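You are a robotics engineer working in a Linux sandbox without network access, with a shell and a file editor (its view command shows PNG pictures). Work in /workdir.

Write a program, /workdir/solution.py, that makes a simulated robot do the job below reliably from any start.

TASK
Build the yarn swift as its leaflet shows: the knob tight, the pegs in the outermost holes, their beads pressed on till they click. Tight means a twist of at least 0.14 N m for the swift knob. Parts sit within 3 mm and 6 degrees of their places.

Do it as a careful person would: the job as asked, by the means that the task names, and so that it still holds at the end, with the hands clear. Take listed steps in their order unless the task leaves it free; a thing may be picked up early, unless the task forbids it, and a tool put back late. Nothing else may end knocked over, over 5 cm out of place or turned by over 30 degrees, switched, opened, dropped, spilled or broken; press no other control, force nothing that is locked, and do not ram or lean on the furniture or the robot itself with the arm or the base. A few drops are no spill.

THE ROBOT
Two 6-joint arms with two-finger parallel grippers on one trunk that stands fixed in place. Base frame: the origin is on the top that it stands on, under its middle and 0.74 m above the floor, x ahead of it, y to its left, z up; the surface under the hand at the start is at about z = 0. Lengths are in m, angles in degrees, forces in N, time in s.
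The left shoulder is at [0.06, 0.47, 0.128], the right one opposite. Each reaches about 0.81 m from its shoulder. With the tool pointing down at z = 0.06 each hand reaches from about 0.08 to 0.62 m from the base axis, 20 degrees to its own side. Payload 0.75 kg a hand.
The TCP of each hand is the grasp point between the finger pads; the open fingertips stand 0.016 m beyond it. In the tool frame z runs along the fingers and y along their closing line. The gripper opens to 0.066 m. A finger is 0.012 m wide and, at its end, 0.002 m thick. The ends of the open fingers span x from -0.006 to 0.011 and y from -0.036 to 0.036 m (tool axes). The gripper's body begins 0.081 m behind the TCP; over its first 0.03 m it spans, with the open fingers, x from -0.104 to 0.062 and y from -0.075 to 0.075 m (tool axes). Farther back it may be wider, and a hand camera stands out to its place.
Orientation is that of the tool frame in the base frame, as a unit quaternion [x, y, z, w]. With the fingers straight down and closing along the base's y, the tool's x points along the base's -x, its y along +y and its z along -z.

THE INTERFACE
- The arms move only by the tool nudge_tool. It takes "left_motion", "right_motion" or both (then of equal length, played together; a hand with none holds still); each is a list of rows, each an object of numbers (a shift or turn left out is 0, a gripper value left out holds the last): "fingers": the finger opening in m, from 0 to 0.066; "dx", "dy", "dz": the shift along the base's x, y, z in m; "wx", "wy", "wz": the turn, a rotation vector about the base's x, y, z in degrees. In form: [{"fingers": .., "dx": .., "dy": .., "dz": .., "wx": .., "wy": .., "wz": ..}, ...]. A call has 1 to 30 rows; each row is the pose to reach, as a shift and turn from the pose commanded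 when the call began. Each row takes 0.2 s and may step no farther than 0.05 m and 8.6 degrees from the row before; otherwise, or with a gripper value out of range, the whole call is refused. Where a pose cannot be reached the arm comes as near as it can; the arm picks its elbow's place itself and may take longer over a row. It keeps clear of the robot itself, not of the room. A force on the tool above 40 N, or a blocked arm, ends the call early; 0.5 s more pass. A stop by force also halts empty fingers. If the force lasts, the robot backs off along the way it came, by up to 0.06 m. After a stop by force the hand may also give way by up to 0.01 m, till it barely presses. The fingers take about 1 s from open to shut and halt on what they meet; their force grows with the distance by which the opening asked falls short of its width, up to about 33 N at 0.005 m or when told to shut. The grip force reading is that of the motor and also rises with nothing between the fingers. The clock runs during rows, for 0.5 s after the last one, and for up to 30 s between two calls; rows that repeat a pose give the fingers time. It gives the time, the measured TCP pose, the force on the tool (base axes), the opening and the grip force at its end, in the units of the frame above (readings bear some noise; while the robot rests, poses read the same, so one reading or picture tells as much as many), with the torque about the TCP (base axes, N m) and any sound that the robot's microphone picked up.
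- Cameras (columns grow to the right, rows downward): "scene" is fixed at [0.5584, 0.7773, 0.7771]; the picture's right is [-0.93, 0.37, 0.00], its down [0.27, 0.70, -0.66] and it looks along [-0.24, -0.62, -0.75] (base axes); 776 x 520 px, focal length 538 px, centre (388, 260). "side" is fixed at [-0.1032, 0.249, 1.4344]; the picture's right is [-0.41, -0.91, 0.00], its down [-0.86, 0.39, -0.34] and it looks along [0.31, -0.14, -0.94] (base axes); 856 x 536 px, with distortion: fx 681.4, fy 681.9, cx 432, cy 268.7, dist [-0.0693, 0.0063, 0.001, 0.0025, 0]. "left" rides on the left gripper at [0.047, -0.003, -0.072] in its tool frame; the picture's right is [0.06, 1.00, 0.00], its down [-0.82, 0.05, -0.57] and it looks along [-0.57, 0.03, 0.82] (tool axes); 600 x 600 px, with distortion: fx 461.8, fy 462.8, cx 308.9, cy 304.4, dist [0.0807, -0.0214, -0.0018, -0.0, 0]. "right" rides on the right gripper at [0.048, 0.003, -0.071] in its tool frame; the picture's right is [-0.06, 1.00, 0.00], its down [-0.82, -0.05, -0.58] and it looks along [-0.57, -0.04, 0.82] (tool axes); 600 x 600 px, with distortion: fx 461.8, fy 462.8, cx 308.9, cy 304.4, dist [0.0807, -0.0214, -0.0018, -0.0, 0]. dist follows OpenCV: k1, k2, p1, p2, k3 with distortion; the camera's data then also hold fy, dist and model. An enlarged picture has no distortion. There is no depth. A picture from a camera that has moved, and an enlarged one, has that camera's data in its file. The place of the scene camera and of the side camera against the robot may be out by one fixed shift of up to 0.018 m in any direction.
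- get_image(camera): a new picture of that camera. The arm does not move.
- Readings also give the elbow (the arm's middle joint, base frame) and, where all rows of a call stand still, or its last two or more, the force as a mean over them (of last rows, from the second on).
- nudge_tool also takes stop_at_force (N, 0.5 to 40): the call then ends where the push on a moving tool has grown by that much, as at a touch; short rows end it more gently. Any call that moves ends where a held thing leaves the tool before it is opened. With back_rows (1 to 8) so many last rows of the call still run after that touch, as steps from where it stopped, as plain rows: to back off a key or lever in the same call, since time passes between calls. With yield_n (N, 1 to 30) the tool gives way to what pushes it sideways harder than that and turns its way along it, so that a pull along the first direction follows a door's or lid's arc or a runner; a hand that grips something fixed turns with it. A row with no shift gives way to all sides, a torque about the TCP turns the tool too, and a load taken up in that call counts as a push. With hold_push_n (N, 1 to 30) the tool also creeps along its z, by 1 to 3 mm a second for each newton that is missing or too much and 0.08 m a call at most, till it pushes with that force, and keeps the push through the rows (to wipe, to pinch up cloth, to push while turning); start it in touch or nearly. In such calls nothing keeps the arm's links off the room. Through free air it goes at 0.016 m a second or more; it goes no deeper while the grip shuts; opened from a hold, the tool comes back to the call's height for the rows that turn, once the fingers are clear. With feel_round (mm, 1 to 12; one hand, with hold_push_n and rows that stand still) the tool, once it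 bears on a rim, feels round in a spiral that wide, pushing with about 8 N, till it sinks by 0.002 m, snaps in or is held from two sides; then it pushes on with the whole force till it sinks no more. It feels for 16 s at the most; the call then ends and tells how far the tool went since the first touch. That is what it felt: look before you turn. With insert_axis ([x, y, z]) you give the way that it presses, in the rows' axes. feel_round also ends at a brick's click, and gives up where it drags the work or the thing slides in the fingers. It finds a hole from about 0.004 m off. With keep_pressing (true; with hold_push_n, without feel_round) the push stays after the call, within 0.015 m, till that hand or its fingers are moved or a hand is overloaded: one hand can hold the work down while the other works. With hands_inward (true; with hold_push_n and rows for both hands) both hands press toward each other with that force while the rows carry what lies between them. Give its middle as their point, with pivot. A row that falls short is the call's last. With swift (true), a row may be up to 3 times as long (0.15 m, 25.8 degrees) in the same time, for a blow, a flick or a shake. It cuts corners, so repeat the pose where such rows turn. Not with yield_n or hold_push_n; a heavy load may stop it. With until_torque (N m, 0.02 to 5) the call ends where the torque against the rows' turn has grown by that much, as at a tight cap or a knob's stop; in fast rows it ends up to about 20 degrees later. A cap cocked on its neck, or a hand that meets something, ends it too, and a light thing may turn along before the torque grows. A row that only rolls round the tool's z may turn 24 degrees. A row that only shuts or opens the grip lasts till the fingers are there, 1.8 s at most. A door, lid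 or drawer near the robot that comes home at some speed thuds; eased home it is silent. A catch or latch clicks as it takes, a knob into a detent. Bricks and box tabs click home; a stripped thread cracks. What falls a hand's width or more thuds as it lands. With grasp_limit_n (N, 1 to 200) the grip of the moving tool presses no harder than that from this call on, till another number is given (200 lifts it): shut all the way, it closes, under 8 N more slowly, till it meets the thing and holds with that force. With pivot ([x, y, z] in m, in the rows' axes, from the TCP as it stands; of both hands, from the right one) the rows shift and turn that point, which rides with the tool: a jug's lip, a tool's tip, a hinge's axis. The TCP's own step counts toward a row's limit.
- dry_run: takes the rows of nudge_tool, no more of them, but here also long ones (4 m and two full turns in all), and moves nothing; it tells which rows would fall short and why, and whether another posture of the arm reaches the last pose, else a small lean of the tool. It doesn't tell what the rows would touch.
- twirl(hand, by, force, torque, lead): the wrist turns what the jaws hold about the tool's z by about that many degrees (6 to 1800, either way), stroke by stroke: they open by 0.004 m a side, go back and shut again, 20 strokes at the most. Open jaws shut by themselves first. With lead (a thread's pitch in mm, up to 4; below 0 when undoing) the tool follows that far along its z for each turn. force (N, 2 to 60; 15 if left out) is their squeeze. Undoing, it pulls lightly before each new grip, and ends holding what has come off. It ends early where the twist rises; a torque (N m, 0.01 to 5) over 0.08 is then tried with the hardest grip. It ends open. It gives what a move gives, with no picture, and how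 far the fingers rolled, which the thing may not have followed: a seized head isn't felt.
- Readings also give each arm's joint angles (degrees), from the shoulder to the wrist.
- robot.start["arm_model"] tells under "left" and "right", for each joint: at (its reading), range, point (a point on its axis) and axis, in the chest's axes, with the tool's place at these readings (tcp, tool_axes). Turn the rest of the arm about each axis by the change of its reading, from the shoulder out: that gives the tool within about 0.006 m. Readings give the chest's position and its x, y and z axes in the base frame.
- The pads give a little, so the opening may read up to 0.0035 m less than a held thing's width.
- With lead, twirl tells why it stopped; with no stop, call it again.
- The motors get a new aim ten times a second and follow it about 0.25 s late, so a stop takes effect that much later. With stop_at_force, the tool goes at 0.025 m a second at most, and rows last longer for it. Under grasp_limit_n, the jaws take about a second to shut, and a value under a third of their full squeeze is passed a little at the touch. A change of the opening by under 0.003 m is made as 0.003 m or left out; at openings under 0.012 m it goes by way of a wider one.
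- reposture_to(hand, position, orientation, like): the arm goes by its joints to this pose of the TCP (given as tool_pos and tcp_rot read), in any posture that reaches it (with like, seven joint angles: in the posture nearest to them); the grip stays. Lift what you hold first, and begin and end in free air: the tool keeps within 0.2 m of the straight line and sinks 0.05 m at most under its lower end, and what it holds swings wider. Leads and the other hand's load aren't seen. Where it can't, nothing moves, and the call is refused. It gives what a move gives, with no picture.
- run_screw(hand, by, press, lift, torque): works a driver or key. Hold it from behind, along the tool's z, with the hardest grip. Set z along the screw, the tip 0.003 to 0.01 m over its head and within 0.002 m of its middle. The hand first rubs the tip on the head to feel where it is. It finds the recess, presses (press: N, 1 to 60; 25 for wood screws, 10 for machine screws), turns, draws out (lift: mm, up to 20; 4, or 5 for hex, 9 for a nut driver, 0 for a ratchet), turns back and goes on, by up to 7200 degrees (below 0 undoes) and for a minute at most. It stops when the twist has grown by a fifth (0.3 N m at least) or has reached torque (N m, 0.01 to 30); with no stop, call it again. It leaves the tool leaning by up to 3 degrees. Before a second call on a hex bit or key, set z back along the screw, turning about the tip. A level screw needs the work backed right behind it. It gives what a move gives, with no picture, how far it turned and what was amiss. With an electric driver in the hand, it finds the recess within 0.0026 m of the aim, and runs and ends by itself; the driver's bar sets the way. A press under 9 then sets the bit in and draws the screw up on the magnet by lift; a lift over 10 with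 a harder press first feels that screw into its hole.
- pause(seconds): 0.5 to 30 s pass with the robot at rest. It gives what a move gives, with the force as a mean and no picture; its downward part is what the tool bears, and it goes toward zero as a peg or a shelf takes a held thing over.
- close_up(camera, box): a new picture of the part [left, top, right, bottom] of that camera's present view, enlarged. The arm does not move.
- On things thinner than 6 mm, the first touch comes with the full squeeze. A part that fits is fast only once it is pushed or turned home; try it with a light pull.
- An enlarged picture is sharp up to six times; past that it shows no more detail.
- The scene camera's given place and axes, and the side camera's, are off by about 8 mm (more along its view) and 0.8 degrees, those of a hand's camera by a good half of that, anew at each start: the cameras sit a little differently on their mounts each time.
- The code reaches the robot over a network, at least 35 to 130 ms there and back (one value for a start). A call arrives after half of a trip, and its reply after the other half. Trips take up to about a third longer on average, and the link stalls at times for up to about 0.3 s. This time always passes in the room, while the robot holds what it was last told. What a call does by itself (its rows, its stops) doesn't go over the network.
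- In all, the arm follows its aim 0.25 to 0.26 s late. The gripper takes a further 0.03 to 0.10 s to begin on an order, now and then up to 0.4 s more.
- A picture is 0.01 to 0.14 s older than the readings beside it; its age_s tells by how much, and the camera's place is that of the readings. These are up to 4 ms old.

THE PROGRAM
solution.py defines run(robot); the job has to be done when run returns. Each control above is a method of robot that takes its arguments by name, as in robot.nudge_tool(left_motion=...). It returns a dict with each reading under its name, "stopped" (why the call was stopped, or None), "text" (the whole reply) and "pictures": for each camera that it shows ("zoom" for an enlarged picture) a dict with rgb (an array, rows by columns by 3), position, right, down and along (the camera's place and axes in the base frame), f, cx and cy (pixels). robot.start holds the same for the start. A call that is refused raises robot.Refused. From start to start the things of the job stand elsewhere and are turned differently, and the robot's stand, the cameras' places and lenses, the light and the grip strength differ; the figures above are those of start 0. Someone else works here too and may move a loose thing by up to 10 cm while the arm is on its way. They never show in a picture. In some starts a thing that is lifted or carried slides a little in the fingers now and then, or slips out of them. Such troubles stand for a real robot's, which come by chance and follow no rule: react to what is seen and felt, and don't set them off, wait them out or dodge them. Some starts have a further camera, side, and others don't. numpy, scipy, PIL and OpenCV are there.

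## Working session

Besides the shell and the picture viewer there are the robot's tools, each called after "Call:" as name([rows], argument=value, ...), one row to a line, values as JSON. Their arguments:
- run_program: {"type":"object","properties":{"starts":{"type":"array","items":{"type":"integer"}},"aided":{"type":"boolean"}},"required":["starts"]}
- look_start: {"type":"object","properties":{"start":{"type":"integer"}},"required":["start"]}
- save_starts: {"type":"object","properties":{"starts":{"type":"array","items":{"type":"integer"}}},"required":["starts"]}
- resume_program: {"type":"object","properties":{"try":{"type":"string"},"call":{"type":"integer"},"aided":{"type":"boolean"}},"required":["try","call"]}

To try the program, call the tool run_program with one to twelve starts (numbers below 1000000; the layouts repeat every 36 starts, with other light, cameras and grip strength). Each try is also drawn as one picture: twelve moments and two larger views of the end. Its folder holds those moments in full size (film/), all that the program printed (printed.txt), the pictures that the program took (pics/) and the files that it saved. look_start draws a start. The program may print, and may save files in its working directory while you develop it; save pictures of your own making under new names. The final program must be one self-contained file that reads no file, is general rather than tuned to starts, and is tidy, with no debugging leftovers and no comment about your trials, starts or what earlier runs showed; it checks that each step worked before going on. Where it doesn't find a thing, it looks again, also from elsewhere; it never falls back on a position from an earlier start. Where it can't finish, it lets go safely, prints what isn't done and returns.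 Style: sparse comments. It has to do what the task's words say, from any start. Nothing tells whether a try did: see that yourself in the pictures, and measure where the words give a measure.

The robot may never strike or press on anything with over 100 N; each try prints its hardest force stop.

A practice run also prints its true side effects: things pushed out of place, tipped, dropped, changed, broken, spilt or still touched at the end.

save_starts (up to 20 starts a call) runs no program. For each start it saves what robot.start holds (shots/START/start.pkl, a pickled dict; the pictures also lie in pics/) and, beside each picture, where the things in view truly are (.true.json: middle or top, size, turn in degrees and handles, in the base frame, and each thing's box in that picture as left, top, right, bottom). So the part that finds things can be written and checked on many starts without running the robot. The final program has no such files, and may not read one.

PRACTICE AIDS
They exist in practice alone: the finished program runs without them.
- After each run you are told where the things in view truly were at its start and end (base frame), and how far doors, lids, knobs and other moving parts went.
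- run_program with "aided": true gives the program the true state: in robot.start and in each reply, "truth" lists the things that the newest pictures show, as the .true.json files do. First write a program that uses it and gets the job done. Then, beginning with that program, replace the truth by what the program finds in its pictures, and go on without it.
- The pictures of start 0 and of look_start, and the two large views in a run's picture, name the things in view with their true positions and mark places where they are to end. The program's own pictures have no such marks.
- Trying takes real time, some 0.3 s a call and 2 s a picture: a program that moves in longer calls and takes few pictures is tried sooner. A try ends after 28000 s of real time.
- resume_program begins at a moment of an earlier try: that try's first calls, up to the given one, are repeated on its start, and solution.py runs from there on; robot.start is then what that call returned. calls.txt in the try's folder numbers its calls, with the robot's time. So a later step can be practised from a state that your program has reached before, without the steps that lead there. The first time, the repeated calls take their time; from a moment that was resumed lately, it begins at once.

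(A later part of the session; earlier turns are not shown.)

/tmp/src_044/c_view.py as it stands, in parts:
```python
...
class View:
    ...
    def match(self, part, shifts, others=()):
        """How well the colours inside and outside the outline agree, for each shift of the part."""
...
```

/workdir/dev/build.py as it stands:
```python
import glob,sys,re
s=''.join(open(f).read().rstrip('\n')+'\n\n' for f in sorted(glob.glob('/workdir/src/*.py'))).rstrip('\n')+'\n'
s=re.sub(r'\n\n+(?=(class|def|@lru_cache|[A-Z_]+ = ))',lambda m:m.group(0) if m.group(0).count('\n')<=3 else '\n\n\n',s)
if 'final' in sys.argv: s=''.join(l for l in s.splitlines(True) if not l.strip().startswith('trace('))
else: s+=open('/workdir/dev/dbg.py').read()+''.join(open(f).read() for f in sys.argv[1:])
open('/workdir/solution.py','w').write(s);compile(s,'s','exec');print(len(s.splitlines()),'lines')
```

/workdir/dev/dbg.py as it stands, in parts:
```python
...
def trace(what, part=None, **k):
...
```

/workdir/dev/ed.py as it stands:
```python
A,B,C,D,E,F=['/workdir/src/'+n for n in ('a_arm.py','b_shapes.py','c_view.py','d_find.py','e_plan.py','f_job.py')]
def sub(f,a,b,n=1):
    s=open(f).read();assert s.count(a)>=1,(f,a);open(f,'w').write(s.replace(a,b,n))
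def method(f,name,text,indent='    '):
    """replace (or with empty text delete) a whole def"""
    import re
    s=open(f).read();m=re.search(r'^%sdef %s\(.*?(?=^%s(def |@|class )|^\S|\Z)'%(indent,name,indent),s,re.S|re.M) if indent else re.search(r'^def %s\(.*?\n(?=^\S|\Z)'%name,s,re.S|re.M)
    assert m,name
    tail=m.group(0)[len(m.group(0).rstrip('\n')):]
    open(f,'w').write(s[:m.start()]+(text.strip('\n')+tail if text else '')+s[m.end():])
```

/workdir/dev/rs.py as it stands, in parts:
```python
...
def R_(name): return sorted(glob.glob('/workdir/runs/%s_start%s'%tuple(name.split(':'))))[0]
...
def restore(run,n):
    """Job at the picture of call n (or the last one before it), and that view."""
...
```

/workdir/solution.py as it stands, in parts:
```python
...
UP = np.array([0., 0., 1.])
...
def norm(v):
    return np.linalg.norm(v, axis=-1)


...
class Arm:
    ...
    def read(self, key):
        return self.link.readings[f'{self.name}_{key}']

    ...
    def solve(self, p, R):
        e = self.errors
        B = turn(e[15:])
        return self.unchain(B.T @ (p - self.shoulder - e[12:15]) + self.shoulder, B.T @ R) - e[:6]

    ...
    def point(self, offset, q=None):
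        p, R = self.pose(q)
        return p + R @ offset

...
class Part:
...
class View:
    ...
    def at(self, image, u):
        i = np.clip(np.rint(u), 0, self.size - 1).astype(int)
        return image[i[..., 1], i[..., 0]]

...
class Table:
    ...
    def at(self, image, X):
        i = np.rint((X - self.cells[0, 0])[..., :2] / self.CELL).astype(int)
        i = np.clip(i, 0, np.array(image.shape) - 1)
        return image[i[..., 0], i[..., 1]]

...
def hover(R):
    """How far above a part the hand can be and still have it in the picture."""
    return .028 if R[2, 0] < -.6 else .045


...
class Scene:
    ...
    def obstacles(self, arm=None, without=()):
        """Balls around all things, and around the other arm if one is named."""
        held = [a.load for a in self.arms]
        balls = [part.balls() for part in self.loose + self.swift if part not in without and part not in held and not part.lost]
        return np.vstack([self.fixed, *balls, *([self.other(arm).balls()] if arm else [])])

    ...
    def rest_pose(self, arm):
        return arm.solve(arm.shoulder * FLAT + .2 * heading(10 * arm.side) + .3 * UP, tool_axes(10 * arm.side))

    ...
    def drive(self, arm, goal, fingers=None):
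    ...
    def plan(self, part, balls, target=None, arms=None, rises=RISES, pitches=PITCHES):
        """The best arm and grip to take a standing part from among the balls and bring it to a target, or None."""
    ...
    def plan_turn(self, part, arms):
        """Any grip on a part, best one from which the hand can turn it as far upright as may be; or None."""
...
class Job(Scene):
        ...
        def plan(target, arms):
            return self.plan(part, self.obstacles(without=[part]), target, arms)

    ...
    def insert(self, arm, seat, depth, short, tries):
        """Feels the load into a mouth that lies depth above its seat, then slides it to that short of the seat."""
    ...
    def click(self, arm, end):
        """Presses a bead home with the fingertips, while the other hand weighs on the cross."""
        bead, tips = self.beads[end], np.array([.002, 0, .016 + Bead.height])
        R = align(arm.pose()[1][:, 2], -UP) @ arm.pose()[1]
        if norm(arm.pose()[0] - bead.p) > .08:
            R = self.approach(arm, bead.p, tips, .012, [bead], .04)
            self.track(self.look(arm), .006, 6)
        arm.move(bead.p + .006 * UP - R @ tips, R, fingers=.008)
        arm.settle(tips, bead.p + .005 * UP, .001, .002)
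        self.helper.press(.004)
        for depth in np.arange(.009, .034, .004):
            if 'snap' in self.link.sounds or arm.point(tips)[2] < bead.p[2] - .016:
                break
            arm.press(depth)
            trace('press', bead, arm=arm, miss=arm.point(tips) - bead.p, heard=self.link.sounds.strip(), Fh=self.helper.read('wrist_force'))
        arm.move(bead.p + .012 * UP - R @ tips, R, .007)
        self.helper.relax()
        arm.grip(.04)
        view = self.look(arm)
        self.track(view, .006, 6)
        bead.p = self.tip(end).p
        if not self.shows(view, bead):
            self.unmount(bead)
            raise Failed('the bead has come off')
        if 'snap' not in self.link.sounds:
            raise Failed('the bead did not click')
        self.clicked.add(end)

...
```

```bash
cd /workdir && python3 - <<'EOF'
import glob,re,numpy as np
rows=[]
for f in sorted(glob.glob('runs/04[24]_start*/trace.txt')):
    cur=[]
    for l in open(f):
        m=re.match(r'(\d+) \d+s press bead \S+ \w g\S+ F\[(.*?)\] miss=\[(.*?)\] heard=(.*) Fh',l)
        if m: cur.append((eval(m[2]),eval(m[3]),m[4]))
        elif cur and ' track ' in l:
            rows.append((f[5:16],len(cur),cur[-1][0][2],np.hypot(*cur[-1][1][:2]).round(1),cur[-1][1][2],bool(cur[-1][2])));cur=[]
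for r in sorted(rows,key=lambda r:(-r[1],-r[3]))[:25]: print(r)
print(len(rows),np.bincount([r[1] for r in rows]),np.percentile([r[3] for r in rows],[50,90,95,99]))
EOF
```

```text
('044_start54', 6, 37.4, np.float64(12.4), -6.2, False)
('044_start55', 6, 30.0, np.float64(7.3), -10.8, True)
('042_start41', 5, 26.1, np.float64(5.4), -12.0, True)
('042_start32', 4, 23.2, np.float64(6.6), -7.6, True)
('042_start32', 4, 21.4, np.float64(6.2), -7.2, True)
('044_start56', 4, 22.9, np.float64(6.2), -9.5, True)
('042_start37', 4, 23.5, np.float64(5.1), -7.7, True)
('042_start33', 4, 23.2, np.float64(4.5), -11.3, True)
('042_start40', 3, 17.1, np.float64(7.1), -5.1, True)
('044_start57', 3, 17.2, np.float64(6.7), -2.2, True)
('044_start52', 3, 19.3, np.float64(6.5), -7.3, True)
('044_start55', 3, 16.2, np.float64(6.2), -5.0, True)
('042_start44', 3, 16.7, np.float64(6.1), -9.6, True)
('044_start50', 3, 16.5, np.float64(6.1), -2.7, True)
('044_start56', 3, 18.4, np.float64(6.0), -10.0, True)
('042_start39', 3, 18.1, np.float64(5.9), -7.0, True)
('044_start49', 3, 18.9, np.float64(5.9), -6.5, True)
('044_start49', 3, 20.1, np.float64(5.8), -5.0, True)
('044_start51', 3, 19.7, np.float64(5.8), -10.3, True)
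('044_start51', 3, 19.5, np.float64(5.8), -5.0, True)
('044_start56', 3, 20.6, np.float64(5.7), -5.7, True)
('044_start55', 3, 15.3, np.float64(5.6), -6.0, True)
('042_start44', 3, 18.5, np.float64(5.5), -6.5, True)
('042_start39', 3, 17.1, np.float64(5.4), -6.8, True)
('042_start40', 3, 15.7, np.float64(5.3), -7.1, True)
81 [ 0  0 18 55  5  1  2] [3.8  6.2  6.6  8.32]
```

```bash
cd /workdir && cat > /tmp/e3.py <<'EOF'
import sys; sys.path.insert(0,'dev')
from ed import *
sub(F,'''            if 'snap' in self.link.sounds or arm.point(tips)[2] < bead.p[2] - .016:
                break
''','''            miss = arm.point(tips) - bead.p
            if 'snap' in self.link.sounds or miss[2] < -.016 or norm(miss[:2]) > .008 or arm.read('wrist_force')[2] > 31:
                break
''')
EOF
python3 /tmp/e3.py; python3 dev/build.py && python3 -c "import ast;ast.parse(open('solution.py').read())" && cd dev && cat > t8.py <<'EOF'
from rs import *
import rs
rng=np.random.default_rng(1)
for name,n in (('044:53',239),('044:57',700),('042:45',700),('044:50',300)):
    J,v=restore(R_(name),n);print(name,J.foot.p,len(J.swift))
    for a in J.arms: a.load=None
    J.helper=None
    bad=0;tot=0
    for _ in range(60):
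        X=np.r_[rng.uniform(-.05,.55),rng.uniform(-.5,.5),0]
        if J.table.at(J.table.room,X)<.02: continue
        k=Part('bead',X);B=J.obstacles()
        if (norm(B[:,:3]-X)-B[:,3]).min()<.02: continue
        pl=J.plan(k,B) or J.plan_turn(k,J.arms)
        if not pl: print('noplan',X);continue
        a=pl.arm;g=a.solve(pl.p+hover(pl.R)*UP,pl.R)
        for m in J.arms: m.known=(J.link.readings,J.rest_pose(m))
        a.link.adrift=set();a.follow=lambda legs,fingers=None:None;tot+=1
        try:
            J.drive(a,g,.048);a.known=(J.link.readings,a.solve(pl.p+.025*UP,pl.R));J.drive(a,J.rest_pose(a),.026)
        except Failed: bad+=1;print('noway',X,a.name,round(pl.cost,1),g.round())
    print(tot,bad)
EOF
timeout 550 python3 t8.py
```

```text
2475 lines
044:53 [0.2228 0.0838 0.    ] 6
41 0
044:57 [0.174  0.1254 0.    ] 15
noplan [0.1271 0.347  0.    ]
noplan [0.184  0.4747 0.    ]
noplan [0.1873 0.4409 0.    ]
noplan [0.1789 0.0038 0.    ]
noplan [0.1676 0.2608 0.    ]
noplan [-0.0341 -0.0532  0.    ]
noplan [ 0.1731 -0.0229  0.    ]
noplan [0.2675 0.1116 0.    ]
noplan [0.0651 0.037  0.    ]
37 0
042:45 [ 0.102  -0.2226  0.    ] 10
noway [ 0.0209 -0.1397  0.    ] right 3.3 [101.  12. 109.  -8.  74. -29.]
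noway [ 0.3139 -0.466   0.    ] right 2.1 [ -9.  -4. 129.  14.  66.  45.]
noway [ 0.0438 -0.1143  0.    ] right 2.4 [ 92.   8. 113.   1.  61.  92.]
noplan [ 0.0799 -0.0853  0.    ]
noway [ 0.4457 -0.4382  0.    ] right 3.5 [-8. 24. 94. 24. 84. 45.]
noway [ 0.0293 -0.1133  0.    ] right 3.0 [ 94.   8. 113.   1.  61. 110.]
noway [ 0.2013 -0.418   0.    ] right 5.4 [ 30.  -7. 138.  -7.  80. -11.]
noway [ 0.2296 -0.4079  0.    ] right 2.1 [ 29. -14. 140.  -8.  69. -27.]
noway [-0.0108 -0.3338  0.    ] right 4.2 [122. -18. 144.  -3.  70. -11.]
noway [0.1163 0.0503 0.    ] right 0.3 [83. 38. 64.  1. 79. 24.]
noway [ 0.2844 -0.001   0.    ] right 0.2 [64. 37. 66.  1. 79.  4.]
noway [ 0.4525 -0.4441  0.    ] right 3.4 [ -4.  17. 101.  16.  69.  65.]
noway [ 0.3222 -0.25    0.    ] right 1.4 [ 39.   6. 116.   1.  60.  25.]
noway [ 0.5402 -0.4973  0.    ] right 1.7 [-5. 41. 61.  3. 95. 10.]
noway [ 0.334  -0.4535  0.    ] right 2.5 [ -8.  -3. 128.  16.  63.  59.]
noway [ 0.3976 -0.3732  0.    ] right 3.6 [ 27.   6. 118. -23.  59. 101.]
noway [0.2464 0.0222 0.    ] right 0.2 [69. 39. 63.  1. 80. -6.]
noway [ 0.2591 -0.1963  0.    ] right 4.8 [ 62.  22.  98. -13.  89. -24.]
noway [ 0.2491 -0.463   0.    ] right 2.1 [ -9. -13. 140.  10.  68.  32.]
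38 18
044:50 [0.2186 0.0336 0.    ] 7
noplan [ 0.0464 -0.0581  0.    ]
noplan [ 0.276  -0.0723  0.    ]
noplan [ 0.0684 -0.0228  0.    ]
noplan [0.1815 0.1139 0.    ]
noplan [0.1804 0.4874 0.    ]
noplan [0.135  0.0135 0.    ]
39 0
```

Call:
run_program(starts=[46,48,53,58,59,60,61,62,63,64,65,66], aided=true)

```text
start 46: the program ran to its end; ended at 1069 s after 755 calls; force stops 0; side effects: none; picture: runs/045_start46/film.png
truly, at the start (base frame, m): swift foot middle [0.252, 0.116, 0.059], turned 63.0 degrees; turned column middle [0.243, -0.016, 0.025], turned 38.0 degrees; bearing ring middle [0.282, -0.259, 0.005], turned 175.0 degrees; brass collar middle [0.146, -0.203, 0.005], turned -26.0 degrees; teal swift arm middle [0.261, 0.268, 0.008], turned 5.0 degrees; orange swift arm middle [0.448, 0.417, 0.008], turned 20.0 degrees; swift peg middle [0.464, 0.027, 0.054], turned -86.0 degrees; swift peg middle [0.467, -0.022, 0.054], turned -86.0 degrees; swift peg middle [0.47, -0.072, 0.054], turned -86.0 degrees; swift peg middle [0.474, -0.122, 0.054], turned -86.0 degrees; swift knob middle [0.25, -0.111, 0.01], turned -84.0 degrees; peg bead middle [0.388, 0.159, 0.012], turned 100.0 degrees; peg bead middle [0.382, -0.089, 0.012], turned 105.0 degrees; peg bead middle [0.17, -0.364, 0.012], turned 113.0 degrees; peg bead middle [0.374, -0.227, 0.012], turned 155.0 degrees; peg holder middle [0.469, -0.047, 0.01], turned -86.0 degrees
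truly, at the end (base frame, m): swift foot middle [0.257, 0.003, 0.059], turned 26.0 degrees; turned column middle [0.257, 0.003, 0.047], turned 29.0 degrees; bearing ring middle [0.257, 0.004, 0.077], turned 107.0 degrees; brass collar middle [0.257, 0.003, 0.102], turned 133.0 degrees; teal swift arm middle [0.257, 0.003, 0.089], turned 90.0 degrees; orange swift arm middle [0.257, 0.003, 0.089], turned 0.0 degrees; swift peg middle [0.258, -0.147, 0.131], turned 105.0 degrees; swift peg middle [0.256, 0.153, 0.131], turned 136.0 degrees; swift peg middle [0.107, 0.002, 0.131], turned 139.0 degrees; swift peg middle [0.407, 0.005, 0.131], turned -3.0 degrees; swift knob middle [0.257, 0.003, 0.117], turned 74.0 degrees; peg bead middle [0.107, 0.002, 0.179], turned 162.0 degrees; peg bead middle [0.256, 0.153, 0.179], turned -93.0 degrees; peg bead middle [0.258, -0.147, 0.179], turned 46.0 degrees; peg bead middle [0.407, 0.005, 0.179], turned -92.0 degrees; yellow round brick middle [0.216, 0.603, 0.012], turned -86.0 degrees
cpu 90 s, 755 calls, 15 mounted []

start 48: the program ran to its end; ended at 959 s after 682 calls; force stops 0; side effects: none; picture: runs/045_start48/film.png
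truly, at the start (base frame, m): swift foot middle [0.325, 0.065, 0.059], turned -101.0 degrees; turned column middle [0.19, 0.205, 0.025], turned -30.0 degrees; bearing ring middle [0.224, -0.051, 0.005], turned 171.0 degrees; brass collar middle [0.276, -0.197, 0.005], turned 73.0 degrees; teal swift arm middle [0.498, 0.274, 0.008], turned -19.0 degrees; orange swift arm middle [0.354, 0.44, 0.008], turned -8.0 degrees; swift peg middle [0.373, -0.103, 0.054], turned -72.0 degrees; swift peg middle [0.389, -0.15, 0.054], turned -72.0 degrees; swift peg middle [0.404, -0.198, 0.054], turned -72.0 degrees; swift peg middle [0.42, -0.245, 0.054], turned -72.0 degrees; swift knob middle [0.217, -0.3, 0.01], turned 36.0 degrees; peg bead middle [0.168, 0.083, 0.012], turned 119.0 degrees; peg bead middle [0.46, 0.142, 0.012], turned -174.0 degrees; peg bead middle [0.276, -0.262, 0.012], turned 86.0 degrees; peg bead middle [0.105, -0.267, 0.012], turned 25.0 degrees; peg holder middle [0.397, -0.174, 0.01], turned -72.0 degrees
truly, at the end (base frame, m): swift foot middle [0.232, 0.019, 0.059], turned -113.0 degrees; turned column middle [0.232, 0.019, 0.047], turned -45.0 degrees; bearing ring middle [0.232, 0.019, 0.077], turned 113.0 degrees; brass collar middle [0.232, 0.019, 0.102], turned 168.0 degrees; teal swift arm middle [0.232, 0.019, 0.089], turned 89.0 degrees; orange swift arm middle [0.232, 0.019, 0.089], turned -1.0 degrees; swift peg middle [0.382, 0.017, 0.131], turned -44.0 degrees; swift peg middle [0.233, 0.169, 0.131], turned 37.0 degrees; swift peg middle [0.082, 0.022, 0.131], turned 135.0 degrees; swift peg middle [0.23, -0.131, 0.131], turned -73.0 degrees; swift knob middle [0.232, 0.019, 0.117], turned -147.0 degrees; peg bead middle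 [0.233, 0.169, 0.179], turned 107.0 degrees; peg bead middle [0.382, 0.017, 0.179], turned 113.0 degrees; peg bead middle [0.082, 0.022, 0.179], turned -10.0 degrees; peg bead middle [0.23, -0.131, 0.179], turned 5.0 degrees; yellow round brick middle [0.216, 0.603, 0.012], turned -86.0 degrees
cpu 82 s, 682 calls, 15 mounted []

start 53: the program ran to its end; ended at 1128 s after 751 calls; force stops 0; side effects: none; picture: runs/045_start53/film.png
truly, at the start (base frame, m): swift foot middle [0.262, 0.111, 0.059], turned -88.0 degrees; turned column middle [0.086, 0.014, 0.025], turned 137.0 degrees; bearing ring middle [0.178, -0.359, 0.005], turned 49.0 degrees; brass collar middle [0.209, -0.26, 0.005], turned 31.0 degrees; teal swift arm middle [0.248, 0.266, 0.008], turned 15.0 degrees; orange swift arm middle [0.289, 0.353, 0.008], turned 0.0 degrees; swift peg middle [0.338, -0.068, 0.054], turned -71.0 degrees; swift peg middle [0.353, -0.116, 0.054], turned -71.0 degrees; swift peg middle [0.369, -0.163, 0.054], turned -71.0 degrees; swift peg middle [0.385, -0.21, 0.054], turned -71.0 degrees; swift knob middle [0.106, -0.215, 0.01], turned -47.0 degrees; peg bead middle [0.381, 0.146, 0.012], turned 107.0 degrees; peg bead middle [0.206, -0.094, 0.012], turned 171.0 degrees; peg bead middle [0.368, 0.033, 0.012], turned -166.0 degrees; peg bead middle [0.21, -0.013, 0.012], turned 85.0 degrees; yarn swift leaflet middle [0.545, 0.062, 0.133], turned -93.0 degrees
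truly, at the end (base frame, m): swift foot middle [0.237, 0.09, 0.059], turned -94.0 degrees; turned column middle [0.237, 0.09, 0.047], turned 71.0 degrees; bearing ring middle [0.237, 0.09, 0.077], turned -133.0 degrees; brass collar middle [0.237, 0.09, 0.102], turned -130.0 degrees; teal swift arm middle [0.237, 0.09, 0.089], turned -180.0 degrees; orange swift arm middle [0.237, 0.09, 0.089], turned 90.0 degrees; swift peg middle [0.237, 0.24, 0.131], turned 44.0 degrees; swift peg middle [0.087, 0.089, 0.131], turned 142.0 degrees; swift peg middle [0.238, -0.06, 0.131], turned -132.0 degrees; swift peg middle [0.387, 0.09, 0.131], turned 15.0 degrees; swift knob middle [0.237, 0.09, 0.117], turned 65.0 degrees; peg bead middle [0.087, 0.089, 0.179], turned 36.0 degrees; peg bead middle [0.387, 0.09, 0.179], turned -135.0 degrees; peg bead middle [0.238, -0.06, 0.179], turned 172.0 degrees; peg bead middle [0.237, 0.24, 0.179], turned -148.0 degrees; black two-by-two sloped brick middle [0.298, 0.591, 0.012], turned 89.0 degrees
cpu 105 s, 751 calls, 15 mounted []

start 58: the program ran to its end; ended at 1063 s after 690 calls; force stops 0; side effects: none; picture: runs/045_start58/film.png
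truly, at the start (base frame, m): swift foot middle [0.234, 0.029, 0.059], turned -106.0 degrees; turned column middle [0.316, -0.276, 0.025], turned 110.0 degrees; bearing ring middle [0.26, -0.362, 0.005], turned 169.0 degrees; brass collar middle [0.169, -0.218, 0.005], turned 3.0 degrees; teal swift arm middle [0.301, 0.209, 0.008], turned -165.0 degrees; orange swift arm middle [0.438, 0.403, 0.008], turned 172.0 degrees; swift peg middle [0.363, 0.03, 0.054], turned -80.0 degrees; swift peg middle [0.372, -0.019, 0.054], turned -80.0 degrees; swift peg middle [0.381, -0.069, 0.054], turned -80.0 degrees; swift peg middle [0.39, -0.118, 0.054], turned -80.0 degrees; swift knob middle [0.173, -0.282, 0.01], turned -129.0 degrees; peg bead middle [0.191, -0.152, 0.012], turned -9.0 degrees; peg bead middle [0.348, 0.102, 0.012], turned 123.0 degrees; peg bead middle [0.422, -0.376, 0.012], turned -9.0 degrees; peg bead middle [0.24, -0.183, 0.012], turned -151.0 degrees; peg holder middle [0.376, -0.044, 0.01], turned -80.0 degrees
truly, at the end (base frame, m): swift foot middle [0.204, 0.081, 0.059], turned -111.0 degrees; turned column middle [0.204, 0.081, 0.047], turned 143.0 degrees; bearing ring middle [0.204, 0.081, 0.077], turned 112.0 degrees; brass collar middle [0.204, 0.081, 0.102], turned 161.0 degrees; teal swift arm middle [0.204, 0.081, 0.089], turned -90.0 degrees; orange swift arm middle [0.204, 0.081, 0.089], turned 180.0 degrees; swift peg middle [0.205, 0.231, 0.131], turned 29.0 degrees; swift peg middle [0.054, 0.081, 0.131], turned 135.0 degrees; swift peg middle [0.204, -0.069, 0.131], turned -135.0 degrees; swift peg middle [0.355, 0.081, 0.13], turned 8.0 degrees; swift knob middle [0.204, 0.081, 0.117], turned -82.0 degrees; peg bead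 middle [0.355, 0.081, 0.179], turned 15.0 degrees; peg bead middle [0.205, 0.231, 0.179], turned -34.0 degrees; peg bead middle [0.204, -0.069, 0.179], turned 46.0 degrees; peg bead middle [0.054, 0.081, 0.179], turned 111.0 degrees; yellow round brick middle [0.216, 0.603, 0.012], turned -86.0 degrees
cpu 84 s, 690 calls, 15 mounted []

start 59: the program ran to its end; ended at 964 s after 685 calls; force stops 0; side effects: none; picture: runs/045_start59/film.png
truly, at the start (base frame, m): swift foot middle [0.268, 0.061, 0.059], turned -102.0 degrees; turned column middle [0.23, 0.205, 0.025], turned 147.0 degrees; bearing ring middle [0.425, 0.156, 0.005], turned -141.0 degrees; brass collar middle [0.188, -0.265, 0.005], turned 76.0 degrees; teal swift arm middle [0.442, 0.275, 0.008], turned 0.0 degrees; orange swift arm middle [0.449, 0.396, 0.008], turned -173.0 degrees; swift peg middle [0.38, -0.108, 0.054], turned -88.0 degrees; swift peg middle [0.382, -0.158, 0.054], turned -88.0 degrees; swift peg middle [0.384, -0.208, 0.054], turned -88.0 degrees; swift peg middle [0.386, -0.258, 0.054], turned -88.0 degrees; swift knob middle [0.298, -0.371, 0.01], turned 25.0 degrees; peg bead middle [0.273, -0.28, 0.012], turned -29.0 degrees; peg bead middle [0.375, -0.029, 0.012], turned -80.0 degrees; peg bead middle [0.153, 0.023, 0.012], turned -128.0 degrees; peg bead middle [0.538, -0.285, 0.012], turned 52.0 degrees; peg holder middle [0.383, -0.183, 0.01], turned -88.0 degrees
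truly, at the end (base frame, m): swift foot middle [0.248, 0.026, 0.059], turned -112.0 degrees; turned column middle [0.248, 0.026, 0.047], turned 160.0 degrees; brass collar middle [0.248, 0.026, 0.102], turned -70.0 degrees; teal swift arm middle [0.249, 0.026, 0.089], turned 180.0 degrees; orange swift arm middle [0.248, 0.026, 0.089], turned -90.0 degrees; swift peg middle [0.249, 0.176, 0.131], turned 45.0 degrees; swift peg middle [0.099, 0.027, 0.131], turned 132.0 degrees; swift peg middle [0.248, -0.124, 0.131], turned -134.0 degrees; swift peg middle [0.398, 0.026, 0.131], turned 14.0 degrees; swift knob middle [0.248, 0.026, 0.117], turned -126.0 degrees; peg bead middle [0.249, 0.176, 0.179], turned 175.0 degrees; peg bead middle [0.398, 0.026, 0.179], turned 3.0 degrees; peg bead middle [0.099, 0.027, 0.179], turned 70.0 degrees; peg bead middle [0.248, -0.124, 0.179], turned 91.0 degrees; yellow round brick middle [0.216, 0.603, 0.012], turned -86.0 degrees; black two-by-two sloped brick middle [0.348, 0.591, 0.012], turned 89.0 degrees
cpu 80 s, 685 calls, 15 mounted []

start 60: the program ran to its end; ended at 986 s after 671 calls; force stops 0; side effects: none; picture: runs/045_start60/film.png
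truly, at the start (base frame, m): swift foot middle [0.406, 0.103, 0.059], turned 85.0 degrees; turned column middle [0.119, -0.178, 0.025], turned -146.0 degrees; bearing ring middle [0.247, -0.362, 0.005], turned -96.0 degrees; brass collar middle [0.134, -0.286, 0.005], turned 130.0 degrees; teal swift arm middle [0.413, 0.276, 0.008], turned -2.0 degrees; orange swift arm middle [0.433, 0.404, 0.008], turned -179.0 degrees; swift peg middle [0.378, -0.043, 0.054], turned -79.0 degrees; swift peg middle [0.387, -0.092, 0.054], turned -79.0 degrees; swift peg middle [0.397, -0.141, 0.054], turned -79.0 degrees; swift peg middle [0.406, -0.19, 0.054], turned -79.0 degrees; swift knob middle [0.22, -0.061, 0.01], turned -74.0 degrees; peg bead middle [0.422, 0.218, 0.012], turned -51.0 degrees; peg bead middle [0.222, 0.093, 0.012], turned -111.0 degrees; peg bead middle [0.427, -0.275, 0.012], turned -98.0 degrees; peg bead middle [0.298, -0.279, 0.012], turned 51.0 degrees; peg holder middle [0.392, -0.117, 0.01], turned -79.0 degrees
truly, at the end (base frame, m): swift foot middle [0.221, 0.037, 0.059], turned 114.0 degrees; turned column middle [0.222, 0.037, 0.047], turned -159.0 degrees; bearing ring middle [0.221, 0.038, 0.077], turned -108.0 degrees; brass collar middle [0.221, 0.037, 0.102], turned -170.0 degrees; teal swift arm middle [0.221, 0.038, 0.089], turned 0.0 degrees; orange swift arm middle [0.221, 0.037, 0.089], turned 90.0 degrees; swift peg middle [0.372, 0.037, 0.131], turned -45.0 degrees; swift peg middle [0.223, 0.187, 0.131], turned 45.0 degrees; swift peg middle [0.071, 0.038, 0.131], turned 139.0 degrees; swift peg middle [0.221, -0.113, 0.131], turned -79.0 degrees; swift knob middle [0.221, 0.037, 0.117], turned 127.0 degrees; peg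 bead middle [0.372, 0.037, 0.179], turned -167.0 degrees; peg bead middle [0.223, 0.187, 0.179], turned -93.0 degrees; peg bead middle [0.221, -0.113, 0.179], turned -122.0 degrees; peg bead middle [0.071, 0.038, 0.179], turned -15.0 degrees; yellow round brick middle [0.216, 0.603, 0.012], turned -86.0 degrees
cpu 78 s, 671 calls, 15 mounted []

start 61: the program ran to its end; ended at 1027 s after 727 calls; force stops 0; side effects: none; picture: runs/045_start61/film.png
truly, at the start (base frame, m): swift foot middle [0.216, 0.027, 0.059], turned -13.0 degrees; turned column middle [0.162, -0.219, 0.025], turned 129.0 degrees; bearing ring middle [0.311, -0.394, 0.005], turned -155.0 degrees; brass collar middle [0.106, -0.32, 0.005], turned -178.0 degrees; teal swift arm middle [0.224, 0.309, 0.008], turned 180.0 degrees; orange swift arm middle [0.465, 0.249, 0.008], turned -3.0 degrees; swift peg middle [0.381, -0.129, 0.054], turned -114.0 degrees; swift peg middle [0.361, -0.175, 0.054], turned -114.0 degrees; swift peg middle [0.341, -0.22, 0.054], turned -114.0 degrees; swift peg middle [0.321, -0.266, 0.054], turned -114.0 degrees; swift knob middle [0.471, -0.342, 0.01], turned 69.0 degrees; peg bead middle [0.236, -0.158, 0.012], turned -24.0 degrees; peg bead middle [0.353, 0.01, 0.012], turned -91.0 degrees; peg bead middle [0.171, -0.287, 0.012], turned 28.0 degrees; peg bead middle [0.359, -0.034, 0.012], turned 88.0 degrees; white two-by-two brick middle [0.416, 0.455, 0.012], turned 87.0 degrees
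truly, at the end (base frame, m): swift foot middle [0.221, 0.017, 0.059], turned -24.0 degrees; turned column middle [0.221, 0.017, 0.047], turned 116.0 degrees; bearing ring middle [0.221, 0.017, 0.077], turned 133.0 degrees; brass collar middle [0.221, 0.017, 0.102], turned -62.0 degrees; teal swift arm middle [0.222, 0.017, 0.089], turned -90.0 degrees; orange swift arm middle [0.221, 0.017, 0.089], turned 0.0 degrees; swift peg middle [0.222, 0.167, 0.131], turned 14.0 degrees; swift peg middle [0.072, 0.017, 0.131], turned 135.0 degrees; swift peg middle [0.222, -0.133, 0.131], turned -134.0 degrees; swift peg middle [0.371, 0.017, 0.131], turned -17.0 degrees; swift knob middle [0.221, 0.017, 0.117], turned -133.0 degrees; peg bead middle [0.371, 0.017, 0.179], turned 95.0 degrees; peg bead middle [0.222, -0.133, 0.179], turned -111.0 degrees; peg bead middle [0.222, 0.167, 0.179], turned -143.0 degrees; peg bead middle [0.072, 0.017, 0.179], turned -161.0 degrees; yellow round brick middle [0.216, 0.503, 0.012], turned -86.0 degrees
cpu 84 s, 727 calls, 15 mounted ['502 the bead would not go on tb=']

start 62: the program ran to its end; ended at 1048 s after 702 calls; force stops 0; side effects: none; picture: runs/045_start62/film.png
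truly, at the start (base frame, m): swift foot middle [0.195, 0.07, 0.059], turned -90.0 degrees; turned column middle [0.2, -0.093, 0.025], turned 42.0 degrees; bearing ring middle [0.076, -0.136, 0.005], turned -75.0 degrees; brass collar middle [0.255, -0.204, 0.005], turned 3.0 degrees; teal swift arm middle [0.197, 0.231, 0.008], turned -166.0 degrees; orange swift arm middle [0.357, 0.411, 0.008], turned 5.0 degrees; swift peg middle [0.337, -0.121, 0.054], turned -97.0 degrees; swift peg middle [0.331, -0.171, 0.054], turned -97.0 degrees; swift peg middle [0.324, -0.22, 0.054], turned -97.0 degrees; swift peg middle [0.318, -0.27, 0.054], turned -97.0 degrees; swift knob middle [0.345, -0.036, 0.01], turned -114.0 degrees; peg bead middle [0.117, -0.242, 0.012], turned 8.0 degrees; peg bead middle [0.159, -0.291, 0.012], turned -90.0 degrees; peg bead middle [0.295, 0.067, 0.012], turned 84.0 degrees; peg bead middle [0.083, 0.142, 0.012], turned -71.0 degrees; white two-by-two brick middle [0.316, 0.555, 0.012], turned 87.0 degrees
truly, at the end (base frame, m): swift foot middle [0.237, 0.023, 0.059], turned -74.0 degrees; turned column middle [0.237, 0.023, 0.047], turned 58.0 degrees; bearing ring middle [0.237, 0.022, 0.077], turned -136.0 degrees; brass collar middle [0.237, 0.023, 0.102], turned 90.0 degrees; teal swift arm middle [0.236, 0.022, 0.089], turned -180.0 degrees; orange swift arm middle [0.237, 0.022, 0.089], turned -90.0 degrees; swift peg middle [0.236, -0.128, 0.131], turned -135.0 degrees; swift peg middle [0.386, 0.023, 0.131], turned -2.0 degrees; swift peg middle [0.237, 0.172, 0.131], turned 45.0 degrees; swift peg middle [0.086, 0.022, 0.131], turned -173.0 degrees; swift knob middle [0.237, 0.023, 0.117], turned 54.0 degrees; peg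 bead middle [0.086, 0.022, 0.179], turned -149.0 degrees; peg bead middle [0.236, -0.128, 0.179], turned -95.0 degrees; peg bead middle [0.237, 0.172, 0.179], turned -46.0 degrees; peg bead middle [0.386, 0.023, 0.179], turned -10.0 degrees; white two-by-two brick middle [0.316, 0.555, 0.012], turned 87.0 degrees
cpu 87 s, 702 calls, 15 mounted []

start 63: the program ran to its end; ended at 994 s after 683 calls; force stops 0; side effects: none; picture: runs/045_start63/film.png
truly, at the start (base frame, m): swift foot middle [0.286, -0.161, 0.059], turned -84.0 degrees; turned column middle [0.432, -0.089, 0.025], turned -55.0 degrees; bearing ring middle [0.52, -0.498, 0.005], turned 176.0 degrees; brass collar middle [0.115, -0.303, 0.005], turned -67.0 degrees; teal swift arm middle [0.268, 0.033, 0.008], turned -6.0 degrees; orange swift arm middle [0.212, 0.262, 0.008], turned 172.0 degrees; swift peg middle [0.41, -0.275, 0.054], turned -90.0 degrees; swift peg middle [0.41, -0.325, 0.054], turned -90.0 degrees; swift peg middle [0.41, -0.375, 0.054], turned -90.0 degrees; swift peg middle [0.41, -0.425, 0.054], turned -90.0 degrees; swift knob middle [0.309, -0.368, 0.01], turned 120.0 degrees; peg bead middle [0.469, -0.379, 0.012], turned -93.0 degrees; peg bead middle [0.288, -0.053, 0.012], turned -87.0 degrees; peg bead middle [0.264, -0.528, 0.012], turned 2.0 degrees; peg bead middle [0.419, -0.181, 0.012], turned 75.0 degrees; white two-by-four brick middle [0.345, 0.472, 0.012], turned -89.0 degrees
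truly, at the end (base frame, m): swift foot middle [0.213, -0.054, 0.059], turned -78.0 degrees; turned column middle [0.213, -0.054, 0.047], turned -35.0 degrees; bearing ring middle [0.213, -0.054, 0.077], turned 159.0 degrees; brass collar middle [0.213, -0.054, 0.102], turned 67.0 degrees; teal swift arm middle [0.214, -0.054, 0.089], turned -180.0 degrees; orange swift arm middle [0.214, -0.054, 0.089], turned -90.0 degrees; swift peg middle [0.214, 0.096, 0.131], turned 31.0 degrees; swift peg middle [0.064, -0.054, 0.131], turned 128.0 degrees; swift peg middle [0.214, -0.204, 0.13], turned -135.0 degrees; swift peg middle [0.364, -0.053, 0.131], turned 24.0 degrees; swift knob middle [0.213, -0.054, 0.117], turned -89.0 degrees; peg bead middle [0.214, 0.096, 0.179], turned -37.0 degrees; peg bead middle [0.064, -0.054, 0.179], turned -12.0 degrees; peg bead middle [0.214, -0.204, 0.179], turned 71.0 degrees; peg bead middle [0.364, -0.054, 0.179], turned 156.0 degrees; yellow round brick middle [0.216, 0.403, 0.012], turned -86.0 degrees
cpu 86 s, 683 calls, 15 mounted ['96 the swift is not where it was tb=']

start 64: the program ran to its end; ended at 1059 s after 707 calls; force stops 0; side effects: none; picture: runs/045_start64/film.png
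truly, at the start (base frame, m): swift foot middle [0.314, 0.098, 0.059], turned -60.0 degrees; turned column middle [0.186, 0.023, 0.025], turned -172.0 degrees; bearing ring middle [0.229, -0.204, 0.005], turned -69.0 degrees; brass collar middle [0.453, -0.324, 0.005], turned 56.0 degrees; teal swift arm middle [0.272, 0.302, 0.008], turned 5.0 degrees; orange swift arm middle [0.342, 0.43, 0.008], turned 1.0 degrees; swift peg middle [0.385, -0.081, 0.054], turned -82.0 degrees; swift peg middle [0.392, -0.131, 0.054], turned -82.0 degrees; swift peg middle [0.399, -0.18, 0.054], turned -82.0 degrees; swift peg middle [0.406, -0.23, 0.054], turned -82.0 degrees; swift knob middle [0.455, -0.007, 0.01], turned 154.0 degrees; peg bead middle [0.445, 0.123, 0.012], turned 165.0 degrees; peg bead middle [0.285, -0.139, 0.012], turned -61.0 degrees; peg bead middle [0.001, -0.152, 0.012], turned -61.0 degrees; peg bead middle [0.255, -0.058, 0.012], turned -159.0 degrees; peg holder middle [0.395, -0.156, 0.01], turned -82.0 degrees
truly, at the end (base frame, m): swift foot middle [0.22, 0.036, 0.059], turned -73.0 degrees; turned column middle [0.22, 0.036, 0.047], turned 174.0 degrees; bearing ring middle [0.22, 0.036, 0.077], turned -148.0 degrees; brass collar middle [0.22, 0.036, 0.102], turned -78.0 degrees; teal swift arm middle [0.22, 0.036, 0.089], turned 179.0 degrees; orange swift arm middle [0.22, 0.036, 0.089], turned 89.0 degrees; swift peg middle [0.223, 0.186, 0.131], turned 44.0 degrees; swift peg middle [0.07, 0.039, 0.131], turned 139.0 degrees; swift peg middle [0.218, -0.114, 0.131], turned -136.0 degrees; swift peg middle [0.37, 0.034, 0.131], turned 15.0 degrees; swift knob middle [0.22, 0.036, 0.117], turned -58.0 degrees; peg bead middle [0.07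, 0.039, 0.179], turned -111.0 degrees; peg bead middle [0.37, 0.034, 0.179], turned 158.0 degrees; peg bead middle [0.223, 0.186, 0.179], turned 39.0 degrees; peg bead middle [0.218, -0.114, 0.179], turned -129.0 degrees; yellow round brick middle [0.216, 0.603, 0.012], turned -86.0 degrees
cpu 83 s, 707 calls, 15 mounted []

start 65: the program ran to its end; ended at 1011 s after 697 calls; force stops 0; side effects: none; picture: runs/045_start65/film.png
truly, at the start (base frame, m): swift foot middle [0.382, 0.117, 0.059], turned -69.0 degrees; turned column middle [0.243, -0.05, 0.025], turned -120.0 degrees; bearing ring middle [0.252, -0.237, 0.005], turned -142.0 degrees; brass collar middle [0.253, -0.169, 0.005], turned -7.0 degrees; teal swift arm middle [0.298, 0.279, 0.008], turned 1.0 degrees; orange swift arm middle [0.488, 0.37, 0.008], turned -7.0 degrees; swift peg middle [0.41, -0.075, 0.054], turned -90.0 degrees; swift peg middle [0.41, -0.125, 0.054], turned -90.0 degrees; swift peg middle [0.41, -0.175, 0.054], turned -90.0 degrees; swift peg middle [0.41, -0.225, 0.054], turned -90.0 degrees; swift knob middle [0.327, -0.234, 0.01], turned -109.0 degrees; peg bead middle [0.406, -0.29, 0.012], turned 116.0 degrees; peg bead middle [0.155, -0.08, 0.012], turned -67.0 degrees; peg bead middle [0.14, -0.363, 0.012], turned -77.0 degrees; peg bead middle [0.43, -0.005, 0.012], turned 53.0 degrees; peg holder middle [0.41, -0.15, 0.01], turned -90.0 degrees
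truly, at the end (base frame, m): swift foot middle [0.244, 0.002, 0.059], turned -70.0 degrees; turned column middle [0.245, 0.002, 0.047], turned -127.0 degrees; bearing ring middle [0.244, 0.002, 0.077], turned 138.0 degrees; brass collar middle [0.244, 0.002, 0.102], turned 161.0 degrees; teal swift arm middle [0.245, 0.002, 0.089], turned 89.0 degrees; orange swift arm middle [0.245, 0.002, 0.089], turned -1.0 degrees; swift peg middle [0.248, 0.152, 0.131], turned 44.0 degrees; swift peg middle [0.095, 0.005, 0.131], turned 164.0 degrees; swift peg middle [0.242, -0.148, 0.131], turned -130.0 degrees; swift peg middle [0.395, -0.001, 0.131], turned 13.0 degrees; swift knob middle [0.244, 0.002, 0.117], turned 130.0 degrees; peg bead middle [0.248, 0.152, 0.179], turned -102.0 degrees; peg bead middle [0.395, -0.001, 0.179], turned -88.0 degrees; peg bead middle [0.095, 0.005, 0.179], turned 113.0 degrees; peg bead middle [0.242, -0.148, 0.179], turned -16.0 degrees; yellow round brick middle [0.216, 0.603, 0.012], turned -86.0 degrees
cpu 89 s, 697 calls, 15 mounted []

start 66: the program ran to its end; ended at 1422 s after 986 calls; force stops 0; side effects: none; picture: runs/045_start66/film.png
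truly, at the start (base frame, m): swift foot middle [0.236, 0.088, 0.059], turned 8.0 degrees; turned column middle [0.151, -0.058, 0.025], turned -163.0 degrees; bearing ring middle [0.208, -0.329, 0.005], turned -163.0 degrees; brass collar middle [0.444, -0.305, 0.005], turned -8.0 degrees; teal swift arm middle [0.388, 0.258, 0.008], turned -3.0 degrees; orange swift arm middle [0.431, 0.344, 0.008], turned -10.0 degrees; swift peg middle [0.451, 0.003, 0.054], turned -103.0 degrees; swift peg middle [0.44, -0.046, 0.054], turned -103.0 degrees; swift peg middle [0.428, -0.095, 0.054], turned -103.0 degrees; swift peg middle [0.417, -0.144, 0.054], turned -103.0 degrees; swift knob middle [0.217, -0.215, 0.01], turned 144.0 degrees; peg bead middle [0.259, -0.138, 0.012], turned -75.0 degrees; peg bead middle [0.35, -0.067, 0.012], turned -115.0 degrees; peg bead middle [0.353, 0.184, 0.012], turned -118.0 degrees; peg bead middle [0.22, -0.046, 0.012], turned -118.0 degrees; peg holder middle [0.434, -0.071, 0.01], turned -103.0 degrees
truly, at the end (base frame, m): swift foot middle [0.244, 0.017, 0.059], turned -9.0 degrees; turned column middle [0.244, 0.017, 0.047], turned -175.0 degrees; bearing ring middle [0.244, 0.017, 0.077], turned 139.0 degrees; brass collar middle [0.244, 0.017, 0.102], turned -144.0 degrees; teal swift arm middle [0.244, 0.017, 0.089], turned 0.0 degrees; orange swift arm middle [0.244, 0.017, 0.089], turned 90.0 degrees; swift peg middle [0.094, 0.016, 0.131], turned -131.0 degrees; swift peg middle [0.243, 0.167, 0.131], turned 46.0 degrees; swift peg middle [0.245, -0.133, 0.131], turned -105.0 degrees; swift peg middle [0.394, 0.018, 0.131], turned -13.0 degrees; swift knob middle [0.244, 0.017, 0.117], turned -98.0 degrees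; peg bead middle [0.394, 0.018, 0.179], turned 78.0 degrees; peg bead middle [0.245, -0.133, 0.179], turned 149.0 degrees; peg bead middle [0.094, 0.016, 0.179], turned -53.0 degrees; peg bead middle [0.243, 0.167, 0.179], turned 91.0 degrees; yellow round brick middle [0.216, 0.603, 0.012], turned -86.0 degrees
cpu 100 s, 986 calls, 15 mounted ['433 the peg would not go on tb=', '503 the peg would not go on tb=', '564 the peg would not go on tb=', '636 the peg would not go on tb=']
```

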